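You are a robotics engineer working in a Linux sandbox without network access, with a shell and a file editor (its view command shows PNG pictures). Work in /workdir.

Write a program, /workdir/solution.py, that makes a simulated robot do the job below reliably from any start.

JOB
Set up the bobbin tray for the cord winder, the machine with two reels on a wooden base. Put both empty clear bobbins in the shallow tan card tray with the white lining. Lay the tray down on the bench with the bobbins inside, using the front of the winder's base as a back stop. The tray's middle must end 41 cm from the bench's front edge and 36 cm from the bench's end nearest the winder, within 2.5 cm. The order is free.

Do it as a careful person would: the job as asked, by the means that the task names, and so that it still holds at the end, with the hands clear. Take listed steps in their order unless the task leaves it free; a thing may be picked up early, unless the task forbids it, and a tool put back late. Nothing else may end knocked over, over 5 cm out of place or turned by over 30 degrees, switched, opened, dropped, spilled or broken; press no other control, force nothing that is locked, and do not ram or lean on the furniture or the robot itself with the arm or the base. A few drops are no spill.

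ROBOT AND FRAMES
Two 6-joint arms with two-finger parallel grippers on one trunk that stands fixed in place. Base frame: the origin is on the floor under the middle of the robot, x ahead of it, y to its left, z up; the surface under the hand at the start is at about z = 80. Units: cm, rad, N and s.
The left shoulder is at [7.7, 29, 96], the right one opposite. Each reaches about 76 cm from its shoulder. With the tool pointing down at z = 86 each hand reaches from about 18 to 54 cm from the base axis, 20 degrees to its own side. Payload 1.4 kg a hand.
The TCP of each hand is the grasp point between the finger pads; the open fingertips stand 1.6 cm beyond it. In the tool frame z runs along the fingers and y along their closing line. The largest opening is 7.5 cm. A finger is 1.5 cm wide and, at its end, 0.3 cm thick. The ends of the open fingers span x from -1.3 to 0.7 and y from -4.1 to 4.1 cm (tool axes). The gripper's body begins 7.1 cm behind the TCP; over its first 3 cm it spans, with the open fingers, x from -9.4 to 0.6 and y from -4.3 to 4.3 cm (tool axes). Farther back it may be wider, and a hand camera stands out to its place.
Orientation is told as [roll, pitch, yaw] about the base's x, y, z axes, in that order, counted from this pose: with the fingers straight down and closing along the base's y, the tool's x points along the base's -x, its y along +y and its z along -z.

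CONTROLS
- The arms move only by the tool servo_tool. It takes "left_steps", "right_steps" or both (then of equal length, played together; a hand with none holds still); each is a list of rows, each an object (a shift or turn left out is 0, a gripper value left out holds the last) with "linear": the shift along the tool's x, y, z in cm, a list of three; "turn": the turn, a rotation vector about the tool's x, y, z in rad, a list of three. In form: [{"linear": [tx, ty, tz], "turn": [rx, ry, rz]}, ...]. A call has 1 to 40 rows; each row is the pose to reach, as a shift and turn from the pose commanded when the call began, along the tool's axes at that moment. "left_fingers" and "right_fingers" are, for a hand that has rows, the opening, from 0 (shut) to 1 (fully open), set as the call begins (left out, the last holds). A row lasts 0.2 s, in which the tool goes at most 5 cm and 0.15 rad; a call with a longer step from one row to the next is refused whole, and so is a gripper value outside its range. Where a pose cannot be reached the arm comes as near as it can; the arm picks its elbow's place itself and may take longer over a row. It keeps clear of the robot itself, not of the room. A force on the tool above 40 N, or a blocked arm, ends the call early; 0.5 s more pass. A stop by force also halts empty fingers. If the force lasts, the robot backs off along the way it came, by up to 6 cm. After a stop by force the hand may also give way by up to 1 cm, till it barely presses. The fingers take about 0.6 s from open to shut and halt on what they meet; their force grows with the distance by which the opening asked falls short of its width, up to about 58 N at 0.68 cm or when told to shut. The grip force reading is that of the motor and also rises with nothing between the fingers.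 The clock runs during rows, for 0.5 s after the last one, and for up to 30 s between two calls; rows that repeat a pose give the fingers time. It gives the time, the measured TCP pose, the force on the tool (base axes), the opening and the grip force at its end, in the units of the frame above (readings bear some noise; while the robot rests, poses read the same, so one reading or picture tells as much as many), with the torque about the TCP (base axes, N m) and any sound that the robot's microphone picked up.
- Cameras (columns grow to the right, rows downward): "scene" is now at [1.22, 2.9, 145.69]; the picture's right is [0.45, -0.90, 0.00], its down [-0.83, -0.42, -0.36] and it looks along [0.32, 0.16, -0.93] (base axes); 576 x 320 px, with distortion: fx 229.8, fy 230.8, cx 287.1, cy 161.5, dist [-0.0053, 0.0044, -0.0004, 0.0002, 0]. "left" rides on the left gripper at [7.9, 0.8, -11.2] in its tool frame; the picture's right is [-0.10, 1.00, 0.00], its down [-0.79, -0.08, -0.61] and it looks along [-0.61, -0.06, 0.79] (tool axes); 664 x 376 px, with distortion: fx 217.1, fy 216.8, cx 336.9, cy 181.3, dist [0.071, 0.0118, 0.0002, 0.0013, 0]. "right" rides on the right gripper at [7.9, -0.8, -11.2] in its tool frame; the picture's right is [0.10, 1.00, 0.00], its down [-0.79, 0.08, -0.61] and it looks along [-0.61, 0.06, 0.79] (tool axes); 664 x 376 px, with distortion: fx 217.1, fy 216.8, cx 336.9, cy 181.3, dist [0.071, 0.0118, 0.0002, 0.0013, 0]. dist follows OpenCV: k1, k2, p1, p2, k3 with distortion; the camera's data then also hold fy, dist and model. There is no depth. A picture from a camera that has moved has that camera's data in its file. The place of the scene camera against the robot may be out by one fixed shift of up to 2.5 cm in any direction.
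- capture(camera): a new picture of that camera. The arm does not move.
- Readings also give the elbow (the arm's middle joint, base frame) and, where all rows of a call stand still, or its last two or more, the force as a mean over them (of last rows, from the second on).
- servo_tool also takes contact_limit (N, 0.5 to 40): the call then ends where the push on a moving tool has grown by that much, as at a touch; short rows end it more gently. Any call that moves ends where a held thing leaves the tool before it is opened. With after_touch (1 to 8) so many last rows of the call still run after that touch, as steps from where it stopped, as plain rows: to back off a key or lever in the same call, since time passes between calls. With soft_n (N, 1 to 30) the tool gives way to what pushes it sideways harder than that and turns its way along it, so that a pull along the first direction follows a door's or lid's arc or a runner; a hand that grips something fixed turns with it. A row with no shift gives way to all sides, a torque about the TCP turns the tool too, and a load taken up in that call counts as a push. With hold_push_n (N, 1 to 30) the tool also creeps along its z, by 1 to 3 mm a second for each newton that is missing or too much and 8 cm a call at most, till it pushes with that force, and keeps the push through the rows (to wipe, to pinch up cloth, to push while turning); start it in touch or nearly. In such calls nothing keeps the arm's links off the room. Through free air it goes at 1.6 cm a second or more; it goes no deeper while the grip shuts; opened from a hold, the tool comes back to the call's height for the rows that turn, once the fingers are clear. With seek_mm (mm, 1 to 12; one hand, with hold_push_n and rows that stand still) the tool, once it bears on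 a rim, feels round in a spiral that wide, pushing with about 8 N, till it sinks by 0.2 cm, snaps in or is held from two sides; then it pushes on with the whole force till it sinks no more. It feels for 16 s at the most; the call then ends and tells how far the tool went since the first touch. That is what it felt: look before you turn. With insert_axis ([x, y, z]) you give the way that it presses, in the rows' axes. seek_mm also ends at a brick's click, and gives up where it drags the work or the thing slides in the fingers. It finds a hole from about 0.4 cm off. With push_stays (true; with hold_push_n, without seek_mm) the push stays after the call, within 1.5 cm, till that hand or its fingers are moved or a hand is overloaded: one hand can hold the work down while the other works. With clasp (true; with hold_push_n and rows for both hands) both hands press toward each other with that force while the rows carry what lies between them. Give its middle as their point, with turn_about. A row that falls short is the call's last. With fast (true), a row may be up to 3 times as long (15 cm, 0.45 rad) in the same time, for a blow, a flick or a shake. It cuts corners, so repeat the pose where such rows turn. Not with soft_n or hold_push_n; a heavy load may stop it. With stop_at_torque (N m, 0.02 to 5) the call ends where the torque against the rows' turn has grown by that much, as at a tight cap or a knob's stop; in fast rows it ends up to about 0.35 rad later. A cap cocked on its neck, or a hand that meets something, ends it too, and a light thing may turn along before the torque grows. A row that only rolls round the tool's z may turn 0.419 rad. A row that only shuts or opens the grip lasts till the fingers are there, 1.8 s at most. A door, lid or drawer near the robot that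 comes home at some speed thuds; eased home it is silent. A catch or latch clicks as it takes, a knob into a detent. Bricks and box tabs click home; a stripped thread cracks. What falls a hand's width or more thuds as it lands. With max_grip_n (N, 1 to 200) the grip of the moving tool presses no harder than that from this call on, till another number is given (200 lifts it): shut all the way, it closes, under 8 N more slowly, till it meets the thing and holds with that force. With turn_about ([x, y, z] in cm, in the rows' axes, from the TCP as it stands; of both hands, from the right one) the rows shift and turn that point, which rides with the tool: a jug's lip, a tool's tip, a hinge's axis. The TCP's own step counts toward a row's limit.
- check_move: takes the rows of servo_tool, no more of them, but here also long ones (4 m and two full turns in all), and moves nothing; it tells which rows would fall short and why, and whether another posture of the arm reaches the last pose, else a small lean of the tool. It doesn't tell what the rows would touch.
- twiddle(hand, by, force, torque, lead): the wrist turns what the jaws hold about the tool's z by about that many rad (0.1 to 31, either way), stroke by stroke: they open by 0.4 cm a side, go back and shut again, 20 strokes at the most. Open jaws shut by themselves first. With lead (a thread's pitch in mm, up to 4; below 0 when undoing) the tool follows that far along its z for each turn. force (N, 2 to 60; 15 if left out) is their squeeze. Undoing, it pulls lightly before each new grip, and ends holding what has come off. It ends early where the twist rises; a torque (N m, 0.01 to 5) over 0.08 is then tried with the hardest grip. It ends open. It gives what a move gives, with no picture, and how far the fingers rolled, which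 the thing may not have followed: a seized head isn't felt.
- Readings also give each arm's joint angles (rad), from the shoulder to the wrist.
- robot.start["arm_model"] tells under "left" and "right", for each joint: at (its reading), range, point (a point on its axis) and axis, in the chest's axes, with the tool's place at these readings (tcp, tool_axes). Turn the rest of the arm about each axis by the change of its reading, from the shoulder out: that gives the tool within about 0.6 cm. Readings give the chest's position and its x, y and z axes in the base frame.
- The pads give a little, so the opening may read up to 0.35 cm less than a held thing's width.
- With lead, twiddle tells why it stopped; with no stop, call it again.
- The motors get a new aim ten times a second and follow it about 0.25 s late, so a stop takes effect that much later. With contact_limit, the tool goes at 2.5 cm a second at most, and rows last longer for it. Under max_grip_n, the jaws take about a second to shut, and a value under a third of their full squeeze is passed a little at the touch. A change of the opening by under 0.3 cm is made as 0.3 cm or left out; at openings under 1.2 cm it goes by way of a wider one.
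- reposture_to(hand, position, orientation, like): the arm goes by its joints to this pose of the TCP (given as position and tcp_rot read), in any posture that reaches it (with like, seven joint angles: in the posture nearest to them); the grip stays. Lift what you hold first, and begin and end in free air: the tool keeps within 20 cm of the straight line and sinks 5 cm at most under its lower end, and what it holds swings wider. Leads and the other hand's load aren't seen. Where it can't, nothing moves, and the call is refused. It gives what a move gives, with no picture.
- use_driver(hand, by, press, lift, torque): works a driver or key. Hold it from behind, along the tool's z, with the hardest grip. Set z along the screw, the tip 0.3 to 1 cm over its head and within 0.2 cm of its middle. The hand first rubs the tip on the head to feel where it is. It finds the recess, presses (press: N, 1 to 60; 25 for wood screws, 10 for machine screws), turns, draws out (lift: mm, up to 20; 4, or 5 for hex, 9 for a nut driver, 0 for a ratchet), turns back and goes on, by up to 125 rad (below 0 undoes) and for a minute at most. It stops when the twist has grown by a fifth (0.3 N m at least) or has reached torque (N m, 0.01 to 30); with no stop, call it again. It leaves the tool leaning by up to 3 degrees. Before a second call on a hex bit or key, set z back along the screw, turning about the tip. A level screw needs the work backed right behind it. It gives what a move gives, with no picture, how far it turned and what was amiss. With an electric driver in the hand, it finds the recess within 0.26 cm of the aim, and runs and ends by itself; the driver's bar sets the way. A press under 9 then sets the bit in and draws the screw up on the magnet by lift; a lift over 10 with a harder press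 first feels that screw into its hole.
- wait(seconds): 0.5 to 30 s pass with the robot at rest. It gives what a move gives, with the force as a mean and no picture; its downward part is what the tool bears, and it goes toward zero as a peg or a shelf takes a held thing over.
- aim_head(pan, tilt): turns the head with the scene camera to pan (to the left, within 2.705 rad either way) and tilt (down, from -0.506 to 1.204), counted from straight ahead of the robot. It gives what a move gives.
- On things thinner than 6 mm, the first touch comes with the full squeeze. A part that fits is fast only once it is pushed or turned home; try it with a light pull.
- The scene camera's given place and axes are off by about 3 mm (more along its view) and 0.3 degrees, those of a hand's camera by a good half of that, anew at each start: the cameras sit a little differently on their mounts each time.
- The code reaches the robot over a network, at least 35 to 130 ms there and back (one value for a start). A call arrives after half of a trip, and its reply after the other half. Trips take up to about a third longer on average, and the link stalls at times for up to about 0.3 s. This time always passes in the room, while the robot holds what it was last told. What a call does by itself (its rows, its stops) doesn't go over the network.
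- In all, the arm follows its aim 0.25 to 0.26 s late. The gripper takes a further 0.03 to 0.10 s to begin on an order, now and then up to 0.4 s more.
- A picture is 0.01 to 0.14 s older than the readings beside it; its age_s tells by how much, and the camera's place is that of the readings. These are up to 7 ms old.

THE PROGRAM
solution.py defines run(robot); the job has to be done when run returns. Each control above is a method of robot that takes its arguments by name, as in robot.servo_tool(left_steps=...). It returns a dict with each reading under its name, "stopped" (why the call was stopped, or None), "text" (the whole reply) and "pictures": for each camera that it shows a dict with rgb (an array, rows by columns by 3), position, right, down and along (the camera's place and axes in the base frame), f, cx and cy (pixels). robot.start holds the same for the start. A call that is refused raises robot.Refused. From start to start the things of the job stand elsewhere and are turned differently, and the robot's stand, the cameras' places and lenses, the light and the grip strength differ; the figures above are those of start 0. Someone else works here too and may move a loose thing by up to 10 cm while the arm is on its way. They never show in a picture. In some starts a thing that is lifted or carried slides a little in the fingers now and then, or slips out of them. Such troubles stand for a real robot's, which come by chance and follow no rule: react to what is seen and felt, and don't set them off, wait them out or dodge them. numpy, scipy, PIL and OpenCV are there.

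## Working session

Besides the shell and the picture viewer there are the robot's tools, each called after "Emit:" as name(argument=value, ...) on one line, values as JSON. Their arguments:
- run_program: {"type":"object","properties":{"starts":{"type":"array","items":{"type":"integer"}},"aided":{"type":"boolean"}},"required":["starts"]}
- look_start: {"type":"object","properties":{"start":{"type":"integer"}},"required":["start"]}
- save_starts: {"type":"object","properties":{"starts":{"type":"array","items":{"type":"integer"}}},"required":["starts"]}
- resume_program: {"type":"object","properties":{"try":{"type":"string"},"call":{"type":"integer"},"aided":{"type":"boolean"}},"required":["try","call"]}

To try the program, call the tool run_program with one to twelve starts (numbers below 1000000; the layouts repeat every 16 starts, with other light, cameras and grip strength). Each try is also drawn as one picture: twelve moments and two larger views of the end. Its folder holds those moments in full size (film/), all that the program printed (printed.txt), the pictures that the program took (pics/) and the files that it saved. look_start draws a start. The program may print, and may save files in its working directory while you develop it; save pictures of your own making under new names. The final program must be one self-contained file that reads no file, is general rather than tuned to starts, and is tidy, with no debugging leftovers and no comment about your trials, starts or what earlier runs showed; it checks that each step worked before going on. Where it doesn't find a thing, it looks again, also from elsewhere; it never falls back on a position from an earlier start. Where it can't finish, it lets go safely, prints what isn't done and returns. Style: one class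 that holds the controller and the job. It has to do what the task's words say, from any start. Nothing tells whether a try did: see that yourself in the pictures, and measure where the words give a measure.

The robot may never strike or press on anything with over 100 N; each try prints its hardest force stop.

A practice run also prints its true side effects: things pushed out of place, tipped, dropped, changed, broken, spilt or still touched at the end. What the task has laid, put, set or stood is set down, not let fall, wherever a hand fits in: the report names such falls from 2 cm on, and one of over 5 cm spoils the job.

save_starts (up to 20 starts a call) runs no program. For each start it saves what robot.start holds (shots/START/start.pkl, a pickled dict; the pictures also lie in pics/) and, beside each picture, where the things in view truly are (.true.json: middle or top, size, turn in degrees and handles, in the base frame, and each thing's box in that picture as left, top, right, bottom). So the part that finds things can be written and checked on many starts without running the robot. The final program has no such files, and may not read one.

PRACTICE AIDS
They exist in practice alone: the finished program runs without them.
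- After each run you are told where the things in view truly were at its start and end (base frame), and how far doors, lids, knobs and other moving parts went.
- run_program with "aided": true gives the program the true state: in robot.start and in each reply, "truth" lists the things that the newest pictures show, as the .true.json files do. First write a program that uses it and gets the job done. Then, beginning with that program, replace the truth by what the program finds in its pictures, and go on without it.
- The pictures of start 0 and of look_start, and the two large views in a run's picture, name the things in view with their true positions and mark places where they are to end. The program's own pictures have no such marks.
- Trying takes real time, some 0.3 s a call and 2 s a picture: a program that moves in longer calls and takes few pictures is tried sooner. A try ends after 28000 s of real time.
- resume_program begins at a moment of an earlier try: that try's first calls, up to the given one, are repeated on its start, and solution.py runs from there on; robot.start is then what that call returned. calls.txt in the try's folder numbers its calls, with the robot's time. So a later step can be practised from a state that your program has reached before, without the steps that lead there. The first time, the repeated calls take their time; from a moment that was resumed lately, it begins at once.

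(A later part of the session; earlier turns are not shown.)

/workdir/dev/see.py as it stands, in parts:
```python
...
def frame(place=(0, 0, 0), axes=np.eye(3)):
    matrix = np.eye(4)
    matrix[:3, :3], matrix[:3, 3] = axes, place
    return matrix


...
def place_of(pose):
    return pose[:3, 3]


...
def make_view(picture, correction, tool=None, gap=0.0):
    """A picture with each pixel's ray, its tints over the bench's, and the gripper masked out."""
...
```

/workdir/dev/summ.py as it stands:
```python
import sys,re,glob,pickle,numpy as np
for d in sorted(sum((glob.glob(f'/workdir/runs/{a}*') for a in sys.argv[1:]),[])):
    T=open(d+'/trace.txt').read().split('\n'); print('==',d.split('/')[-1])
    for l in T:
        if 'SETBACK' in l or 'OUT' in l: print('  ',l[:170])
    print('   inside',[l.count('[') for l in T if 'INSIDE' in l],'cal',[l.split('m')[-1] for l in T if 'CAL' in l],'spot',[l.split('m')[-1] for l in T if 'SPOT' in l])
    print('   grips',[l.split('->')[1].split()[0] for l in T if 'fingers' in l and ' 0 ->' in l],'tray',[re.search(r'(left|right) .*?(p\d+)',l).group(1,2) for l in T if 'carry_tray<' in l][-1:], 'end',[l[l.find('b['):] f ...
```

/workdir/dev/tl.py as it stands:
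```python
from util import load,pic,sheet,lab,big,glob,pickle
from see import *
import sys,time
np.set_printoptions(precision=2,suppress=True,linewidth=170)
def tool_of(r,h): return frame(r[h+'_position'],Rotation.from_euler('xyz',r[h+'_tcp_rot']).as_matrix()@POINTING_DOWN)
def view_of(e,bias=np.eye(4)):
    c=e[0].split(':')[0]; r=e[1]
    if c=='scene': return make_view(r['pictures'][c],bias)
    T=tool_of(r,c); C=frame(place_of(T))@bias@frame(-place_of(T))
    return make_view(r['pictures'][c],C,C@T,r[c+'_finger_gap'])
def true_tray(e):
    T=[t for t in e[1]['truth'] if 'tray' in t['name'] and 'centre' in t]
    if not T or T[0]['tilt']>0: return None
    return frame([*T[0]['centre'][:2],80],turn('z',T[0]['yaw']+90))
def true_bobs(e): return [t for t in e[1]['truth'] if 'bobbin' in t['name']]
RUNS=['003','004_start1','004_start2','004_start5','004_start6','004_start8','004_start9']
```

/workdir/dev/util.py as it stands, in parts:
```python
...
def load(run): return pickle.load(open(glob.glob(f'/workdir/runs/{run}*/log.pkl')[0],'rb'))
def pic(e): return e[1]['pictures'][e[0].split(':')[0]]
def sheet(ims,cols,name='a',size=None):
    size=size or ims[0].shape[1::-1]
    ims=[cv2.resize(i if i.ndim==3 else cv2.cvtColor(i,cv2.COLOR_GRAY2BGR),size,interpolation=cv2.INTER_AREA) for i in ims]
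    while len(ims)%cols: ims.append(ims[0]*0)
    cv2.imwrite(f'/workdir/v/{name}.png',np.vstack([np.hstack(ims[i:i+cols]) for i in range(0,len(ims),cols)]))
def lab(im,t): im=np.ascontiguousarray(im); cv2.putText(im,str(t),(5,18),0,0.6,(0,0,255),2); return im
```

```bash
cd /workdir/dev; python summ.py 006; cd ../runs/006_start1; grep -v -e park -e fingers trace.txt | head -60 | cut -c1-170 | sed 's/<[a-z_]*//'
```

```text
== 006_start0
   inside [0, 1, 2, 2] cal ['0.76', '0.75', '0.76', '0.72', '0.70'] spot ['0.96', '0.95', '0.92', '0.94', '0.93', '0.91']
   grips ['2.6', '2.74', '0.23'] tray [('right', 'p40')] end 0
== 006_start1
     71.7 SETBACK no bobbin is where one was expected
    114.7 SETBACK no bobbin is where one was expected
    201.0 SETBACK no bobbin is where one was expected
    294.1 SETBACK no bobbin is where one was expected
    340.8 SETBACK a bobbin is out of reach
    429.6 SETBACK no bobbin is where one was expected
    543.9   park<look_around right [ 65.55 -14.52  89.  ] p35 y0 err [ 0.15 -0.02 -1.84] 0.8 F [-8.3, -1.6, 0.7] gap 2.62 OUT 
    544.9   park<look_around right [ 65.55 -14.52  89.  ] p35 y0 err [-0.43 -0.19 -2.94] 1.3 F [-0.8, 0.3, 0.2] gap 2.62 OUT 
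    544.9 SETBACK the right hand stayed 3.0 cm short of a pose
    546.0   park<look_around right [ 65.12 -14.71  89.  ] p34 y0 err [-0.38 -0.15 -2.14] 0.7 F [-0.8, 0.8, -1.2] gap 2.62 OUT 
    546.9   park<look_around right [ 65.12 -14.71  89.  ] p34 y0 err [-1.52 -0.48 -4.06] 4.6 F [1.2, 0.4, -4.5] gap 2.62 OUT 
    546.9 SETBACK the right hand stayed 4.4 cm short of a pose
    547.9   park<look_around right [ 63.6  -15.19  89.  ] p30 y0 err [0.84 0.24 0.71] 5.0 F [-1.5, 1.8, -1.2] gap 2.62 OUT 
    595.1 SETBACK the tray is not where the bobbin can be put in
    627.1 SETBACK no bobbin is where one was expected
    713.1 SETBACK no bobbin is where one was expected
    791.4 SETBACK no bobbin is where one was expected
   inside [0, 1, 1, 1, 1, 1, 1, 1, 1, 1, 1, 1, 1, 1, 1, 1, 1, 1, 1] cal ['0.78', '0.78', '0.77', '0.78', '0.78', '0.75', '0.77', '0.78', '0.78', '0.77', '0.76', '0.78', '0.77', '0.71', '0.82', '0.78', '0.75', '0.79', '0.75', '0.78'] spot ['0.92', '0.91', '0.90', '0.90', '0.77', '0.90', '0.81', '0.87', '0.80', '0.94', '0.88', '0.77']
   grips ['2.65', '0.24', '2.62'] tray [('right', 'p35')] end 0
== 006_start3
     93.3   park<look_around left [35.   -8.58 97.  ] p14 y-0 err [ 0.83 -0.17 -1.98] 1.8 F [2.3, -3.0, 0.8] gap 3.96 OUT 
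     94.1   park<look_around left [35.   -8.58 97.  ] p14 y-0 err [ 0.53  0.12 -3.2 ] 0.3 F [1.9, -2.5, -0.4] gap 3.96 OUT 
     94.1 SETBACK the left hand stayed 3.2 cm short of a pose
     95.1   park<look_around left [33.87 -8.46 97.  ] p14 y-0 err [ 0.75 -0.03 -1.69] 0.7 F [4.5, -4.3, 0.0] gap 3.96 OUT 
     96.2   park<look_around left [33.87 -8.46 97.  ] p14 y-0 err [ 0.08  0.33 -0.97] 0.6 F [-3.2, 5.5, -3.3] gap 3.96 OUT 
   inside [0, 1, 2, 2] cal ['0.75', '0.74', '0.71', '0.73', '0.74'] spot ['0.91', '0.92', '0.91', '0.89', '0.91', '0.88']
   grips ['2.64', '2.64', '0.24'] tray [('left', 'p45')] end 0
== 006_start4
     27.4 SETBACK no bobbin is where one was expected
   inside [0, 0, 1, 2, 2] cal ['0.69', '0.74', '0.69', '0.69', '0.68', '0.74'] spot ['0.89', '0.90', '0.89', '0.87', '0.91', '0.88', '0.85']
   grips ['2.7', '2.63', '0.22'] tray [('left', 'p40')] end 0
== 006_start6
     23.2 SETBACK no bobbin is where one was expected
   inside [0, 0, 1, 2, 2] cal ['0.74', '0.74', '0.70', '0.69', '0.68', '0.69'] spot ['0.96', '0.95', '0.96', '0.93', '0.93', '0.94', '0.92']
   grips ['2.64', '2.67', '0.23'] tray [('left', 'p35')] end 0
== 006_start7
   inside [0, 1, 2, 2] cal ['0.77', '0.78', '0.77', '0.67', '0.76'] spot ['0.94', '0.93', '0.92', '0.91', '0.91', '0.87']
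   grips ['2.69', '2.71', '0.23'] tray [('left', 'p50')] end 0
   8.8 look 0 scene look_around bobbin[ 46.4 -17.4  82.2]y-112.0t0 bobbin[45.2  8.1 82.2]y1.0t0 tray[37.   0.1 81.9]y-90.0t0
   8.8 SURVEY tray [35.83  0.49 80.  ] -0.1 m0.72 stop [64.15 -5.91 80.  ] goal [63.03 -5.91 80.  ] [ 45.29 -16.91  82.2 ]S m0.95 [44.14  8.47 82.2 ]S m0.86 [ 54.44 -35.2
  18.9   work_with right [31.77  0.49 97.  ] p15 y-0 err [-0.2  -0.2   0.41] 0.9 F [-4.8, -7.1, -2.9] gap 7.51  
  18.9 look 1 right calibrate bobbin[ 46.4 -17.4  82.2]y-112.0t0 bobbin[45.2  8.1 82.2]y1.0t0 tray[37.   0.1 81.9]y-90.0t0
  18.9 CAL right [-0.86 -0.46  0.1 ] [-2.31  2.86 -2.92] m0.78
  18.9 INSIDE
  21.7   pick_bobbin right [ 41.65 -17.55  97.  ] p15 y10 err [-0.02 -0.   -0.06] 0.8 F [-8.7, -1.9, -3.5] gap 7.51  
  21.7 look 2 right spot_bobbin bobbin[ 46.4 -17.4  82.2]y-112.0t0 bobbin[45.2  8.1 82.2]y1.0t0 tray[37.   0.1 81.9]y-90.0t0
  21.7 SPOT [ 46.23 -17.81  82.05]S m0.92
  25.4   pick_bobbin right [ 46.23 -17.81  88.05] p15 y10 err [0.1  0.33 0.44] 0.7 F [4.0, 1.8, 1.5] gap 5.29  
  26.4   pick_bobbin right [ 46.23 -17.81  88.05] p15 y10 err [0.06 0.17 0.06] 0.2 F [-1.9, -0.1, 1.9] gap 5.29  
  26.4 look 3 right spot_bobbin bobbin[ 46.4 -17.4  82.2]y-112.0t0 bobbin[45.2  8.1 82.2]y1.0t0 tray[37.   0.1 81.9]y-90.0t0
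  26.4 SPOT [ 46.14 -17.51  82.08]S m0.91
  28.8   pick_bobbin right [ 46.14 -17.51  83.08] p15 y10 err [-0.03 -0.24  0.1 ] 0.2 F [0.0, -0.1, 2.0] gap 5.29  
  28.8 look 4 right spot_bobbin bobbin[ 46.4 -17.4  82.2]y-112.0t0 bobbin[45.2  8.1 82.2]y1.0t0 tray[37.   0.1 81.9]y-90.0t0
  28.8 SPOT [ 46.13 -17.22  82.22]S m0.90
  30.2   pick_bobbin right [ 46.13 -17.22  83.22] p15 y10 err [-0.24 -0.27 -0.48] 0.6 F [-7.5, -2.7, -0.9] gap 5.29  
  31.2   pick_bobbin right [ 46.13 -17.22  83.22] p15 y10 err [ 0.07  0.1  -0.06] 0.3 F [-1.7, -1.0, -0.1] gap 5.29  
  35.9   carry_bobbin right [ 46.21 -17.14  87.9 ] p15 y10 err [-0.3   0.07 -1.09] 1.0 F [-0.1, -0.4, -2.6] gap 2.65  
  36.9   carry_bobbin right [ 46.21 -17.14  87.9 ] p15 y10 err [-0.09 -0.06  0.14] 0.5 F [-1.8, -0.8, -3.6] gap 2.65  
  39.4   carry_bobbin right [35.82 -2.51 87.9 ] p15 y-0 err [ 0.32 -0.06  0.4 ] 1.0 F [-0.5, -1.0, -0.7] gap 2.65  
  39.4 look 5 right carry_bobbin bobbin[36.6 -3.1 87.2]y-122.0t1 bobbin[45.2  8.1 82.2]y1.0t0 tray[37.   0.1 81.9]y-90.0t0
  40.7   set_down right [36.11 -2.31 88.3 ] p15 y-0 err [-0.03 -0.01  0.37] 0.6 F [-5.6, -6.8, -0.8] gap 2.65  
  42.7   set_down right [36.11 -2.31 83.4 ] p15 y-0 err [0.24 0.39 0.4 ] 0.6 F [-0.5, -2.0, 2.2] gap 2.65  
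  43.6   set_down right [36.11 -2.31 83.4 ] p15 y-0 err [0.25 0.18 0.11] 0.3 F [3.7, 2.6, 4.3] gap 2.65  
  55.4 look 6 scene look_around bobbin[36.7 -2.7 82.5]y-121.0t0 bobbin[45.2  8.1 82.2]y1.0t0 tray[37.   0.1 81.9]y-90.0t0
  55.4 SURVEY tray [35.83  0.5  80.  ] -0.1 m0.72 stop [64.15 -5.91 80.  ] goal [63.03 -5.91 80.  ] [44.13  8.48 82.2 ]S m0.84 [ 54.47 -35.22  81.47]L46 m0.75 [ 61.25 -59
  61.4   work_with left [31.78  0.5  97.  ] p15 y-0 err [0.08 0.12 0.44] 0.7 F [-3.4, 5.0, -2.0] gap 7.51  
  61.4 look 7 left calibrate bobbin[36.7 -2.7 82.5]y-121.0t0 bobbin[45.2  8.1 82.2]y1.0t0 tray[37.   0.1 81.9]y-90.0t0
  61.4 CAL left [-1.31  0.1   0.39] [-3.78 -1.11  1.35] m0.78
  61.4 INSIDE [-0.32 -2.65  2.45]
  63.6   pick_bobbin left [40.49  9.12 97.  ] p15 y-10 err [-0.47 -0.26 -0.09] 0.5 F [-4.1, 2.2, -1.4] gap 7.51  
  63.6 look 8 left spot_bobbin bobbin[36.7 -2.7 82.5]y-121.0t0 bobbin[45.2  8.1 82.2]y1.0t0 tray[37.   0.1 81.9]y-90.0t0
  63.6 SPOT [43.98  8.2  81.93]S m0.90
  67.3   pick_bobbin left [43.98  8.2  87.93] p15 y-0 err [ 0.15 -0.41  0.36] 0.9 F [-3.0, 0.8, -0.6] gap 5.29  
  68.2   pick_bobbin left [43.98  8.2  87.93] p15 y-0 err [-0.01  0.05 -0.28] 0.2 F [2.3, -2.9, 1.2] gap 5.29  
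  68.2 look 9 left spot_bobbin bobbin[36.7 -2.7 82.5]y-121.0t0 bobbin[45.2  8.1 82.2]y1.0t0 tray[37.   0.1 81.9]y-90.0t0
  68.2 SPOT [44.58  8.51 81.88]S m0.77
  70.7   pick_bobbin left [44.58  8.51 82.88] p15 y-0 err [ 0.13 -0.17  0.61] 0.7 F [-1.3, 0.4, 1.2] gap 5.29  
  71.7   pick_bobbin left [44.58  8.51 82.88] p15 y-0 err [ 0.01  0.03 -0.12] 0.3 F [-1.3, 0.1, 1.9] gap 5.29  
  71.7 look 10 left spot_bobbin bobbin[36.7 -2.7 82.5]y-121.0t0 bobbin[45.2  8.1 82.2]y1.0t0 tray[37.   0.1 81.9]y-90.0t0
  71.7 SETBACK no bobbin is where one was expected
  82.3 look 11 scene look_around bobbin[36.7 -2.7 82.5]y-121.0t0 bobbin[45.2  8.1 82.2]y1.0t0 tray[37.   0.1 81.9]y-90.0t0
  82.3 SURVEY tray [35.84  0.48 80.  ] -0.2 m0.71 stop [64.15 -5.91 80.  ] goal [63.03 -5.91 80.  ] [44.15  8.47 82.2 ]S m0.86 [ 54.48 -35.21  81.46]L45 m0.75
  89.0   work_with right [31.78  0.48 97.  ] p15 y-0 err [-0.47 -0.18  0.59] 0.7 F [-4.3, -5.7, -3.5] gap 7.51  
  89.0 look 12 right calibrate bobbin[36.7 -2.7 82.5]y-121.0t0 bobbin[45.2  8.1 82.2]y1.0t0 tray[37.   0.1 81.9]y-90.0t0
  89.0 CAL right [-0.84 -0.58 -0.01] [-2.01  3.02 -2.87] m0.77
  89.0 INSIDE [-0.32 -2.99  2.45]
  95.2 look 13 scene look_around bobbin[36.7 -2.7 82.5]y-121.0t0 bobbin[45.2  8.1 82.2]y1.0t0 tray[37.   0.1 81.9]y-90.0t0
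  99.5 look 14 scene look_around bobbin[36.7 -2.7 82.5]y-121.0t0 bobbin[45.2  8.1 82.2]y1.0t0 tray[37.   0.1 81.9]y-90.0t0
 104.1 look 15 scene look_around bobbin[36.7 -2.7 82.5]y-121.0t0 bobbin[45.2  8.1 82.2]y1.0t0 tray[37.   0.1 81.9]y-90.0t0
 110.8   work_with right [31.78  0.48 97.  ] p15 y-0 err [-0.09  0.07  0.31] 0.5 F [-4.7, -8.4, -3.8] gap 7.51  
 110.8 look 16 right calibrate bobbin[36.7 -2.7 82.5]y-121.0t0 bobbin[45.2  8.1 82.2]y1.0t0 tray[37.   0.1 81.9]y-90.0t0
 110.8 CAL right [-0.88 -0.64 -0.01] [-1.94  2.89 -2.86] m0.78
 110.8 INSIDE [-0.32 -2.99  2.45]
 114.7   pick_bobbin right [ 51.43 -32.57  97.  ] p15 y-44 err [-0.09  0.07  0.28] 0.9 F [-0.7, 1.6, -0.7] gap 7.51  
 114.7 look 17 right spot_bobbin bobbin[36.7 -2.7 82.5]y-121.0t0 bobbin[45.2  8.1 82.2]y1.0t0 tray[37.   0.1 81.9]y-90.0t0
 114.7 SETBACK no bobbin is where one was expected
 120.5 look 18 scene look_around bobbin[36.7 -2.7 82.5]y-121.0t0 bobbin[45.2  8.1 82.2]y1.0t0 tray[37.   0.1 81.9]y-90.0t0
 120.5 SURVEY tray [35.83  0.49 80.  ] -0.1 m0.72 stop [64.15 -5.91 80.  ] goal [63.03 -5.91 80.  ] [44.14  8.48 82.2 ]S m0.86 [ 54.49 -35.25  81.45]L44 m0.74
```

```bash
cd /workdir/dev; cat > show.py <<'E'
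from tl import *
def view_logged(e):
    c=e[0].split(':')[0]; r=e[1]
    if c=='scene': return make_view(r['pictures'][c],r['offset'])
    T=tool_of(r,c); P=frame(place_of(T)+place_of(r['offset']),r['offset'][:3,:3]@T[:3,:3])
    return make_view(r['pictures'][c],P@np.linalg.inv(T),P,r[c+'_finger_gap'])
def g(a,lo,hi): return np.clip((a-lo)/(hi-lo)*255,0,255).astype(np.uint8)
if __name__=='__main__':
    L=load(sys.argv[1]); ims=[]
    for i in map(int,sys.argv[2:]):
        e=L[i]; v=view_logged(e)
        ims+=[lab(pic(e)['rgb'][:,:,::-1],i),g(v.blue,-.3,.4)*v.usable]
    sheet(ims,2,'a',(664,376))
E
python show.py 006_start1 9 10; grep -n -A22 "bring_tray<run" ../runs/006_start0/trace.txt | tail -24 | cut -c1-150
```

```text
78: 108.0   bring_tray<run right [ 40.62 -11.46  82.6 ] p40 y0 err [0.5  0.27 0.5 ] 0.7 F [0.3, 0.7, 2.8] gap 2.6  
79: 108.9   bring_tray<run right [ 40.62 -11.46  82.6 ] p40 y0 err [-0.    0.04 -0.08] 0.6 F [-1.6, 1.0, 3.7] gap 2.6  
80- 111.1   fingers right 0 -> 0.23 33.0
81- 112.6   carry_tray<bring_tray right [ 40.61 -11.45  85.48] p40 y1 err [-0.57 -0.32 -1.21] 1.9 F [0.3, -0.3, -3.5] gap 0.23  
82- 113.7   carry_tray<bring_tray right [ 40.61 -11.45  85.48] p40 y1 err [-0.11 -0.06 -0.02] 0.7 F [0.5, 0.3, -4.1] gap 0.23  
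83- 118.5   carry_tray<bring_tray right [ 63.14 -14.66  85.28] p40 y0 err [0.16 0.35 1.56] 1.9 F [-6.8, -1.1, -1.2] gap 0.23  
84- 119.6   carry_tray<bring_tray right [ 63.14 -14.66  85.28] p40 y0 err [ 0.03 -0.02  0.09] 0.5 F [-0.5, 0.4, 0.5] gap 0.23  
85- 120.6   set_down<carry_tray right [ 63.14 -14.66  85.37] p40 y0 err [ 0.07  0.   -0.09] 0.4 F [-6.7, -1.3, -0.6] gap 0.23  
86- 122.1   set_down<carry_tray right [ 63.14 -14.66  82.28] p40 y0 err [0.26 0.06 0.4 ] 0.7 F [5.6, 1.5, 1.2] gap 0.23  
87- 123.1   set_down<carry_tray right [ 63.14 -14.66  82.28] p40 y0 err [0.27 0.01 0.31] 0.8 F [-0.8, -0.3, 1.8] gap 0.23  
88- 124.8   carry_tray<bring_tray right [ 65.84 -14.66  82.59] p40 y0 err [-0.4   0.02  0.1 ] 0.5 F [-10.4, -2.2, 2.7] gap 0.23  
89- 125.8   carry_tray<bring_tray right [ 65.84 -14.66  82.59] p40 y0 err [-0.37  0.02  0.12] 0.9 F [-12.7, -1.3, 2.5] gap 0.23  
90- 127.3   fingers right 2.6 -> 2.62 0.1
91- 128.8   park<look_around right [ 66.05 -14.54  89.  ] p41 y0 err [-0.15 -0.3  -2.63] 2.4 F [-1.5, 0.6, -2.6] gap 2.62  
92- 130.1   park<look_around right [ 66.05 -14.54  89.  ] p41 y0 err [-0.4  -0.16 -0.73] 1.5 F [8.8, 2.1, -3.5] gap 2.62  
93- 131.8   park<look_around right [ 54.96 -14.7   97.  ] p39 y0 err [0.5  0.13 1.07] 2.5 F [7.1, 1.6, 0.8] gap 2.62  
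94- 135.2   park<look_around right [ 27. -38. 102.] p20 y-15 err [-0.37 -0.01  0.26] 0.6 F [1.9, 0.4, -1.2] gap 2.62  
95- 136.7   fingers right 7.5 -> 7.5 0.1
96- 137.7 look 15 scene look_around<survey bobbin[65.  -8.5 82.5]y-78.0t0 bobbin[65.1 -2.5 82.5]y48.0t0 tray[65.2 -5.5 81.9]y-90.0t0
97- 137.7 SURVEY tray [67.06 -5.53 80.  ] 0.6 m0.73 stop [67.15 -6.14 80.  ] goal [66.16 -6.14 80.  ] [ 57.56 -35.45  81.46]L47 m0.78 [68.55 -2.71 81.
98- 146.4   work_with<work_with left [51.93 -5.53 97.  ] p45 y-0 err [0.14 0.17 0.63] 1.3 F [-6.4, 7.9, -4.3] gap 7.5  
99- 146.4 look 16 left calibrate<calibrate bobbin[65.  -8.5 82.5]y-78.0t0 bobbin[65.1 -2.5 82.5]y48.0t0 tray[65.2 -5.5 81.9]y-90.0t0
100- 146.4 CAL left [ 2.88  0.38 -0.21] [2.46 1.89 0.22] m0.70
101- 146.4 INSIDE [0.   2.99 2.45] [ 0.   -2.99  2.45]
```

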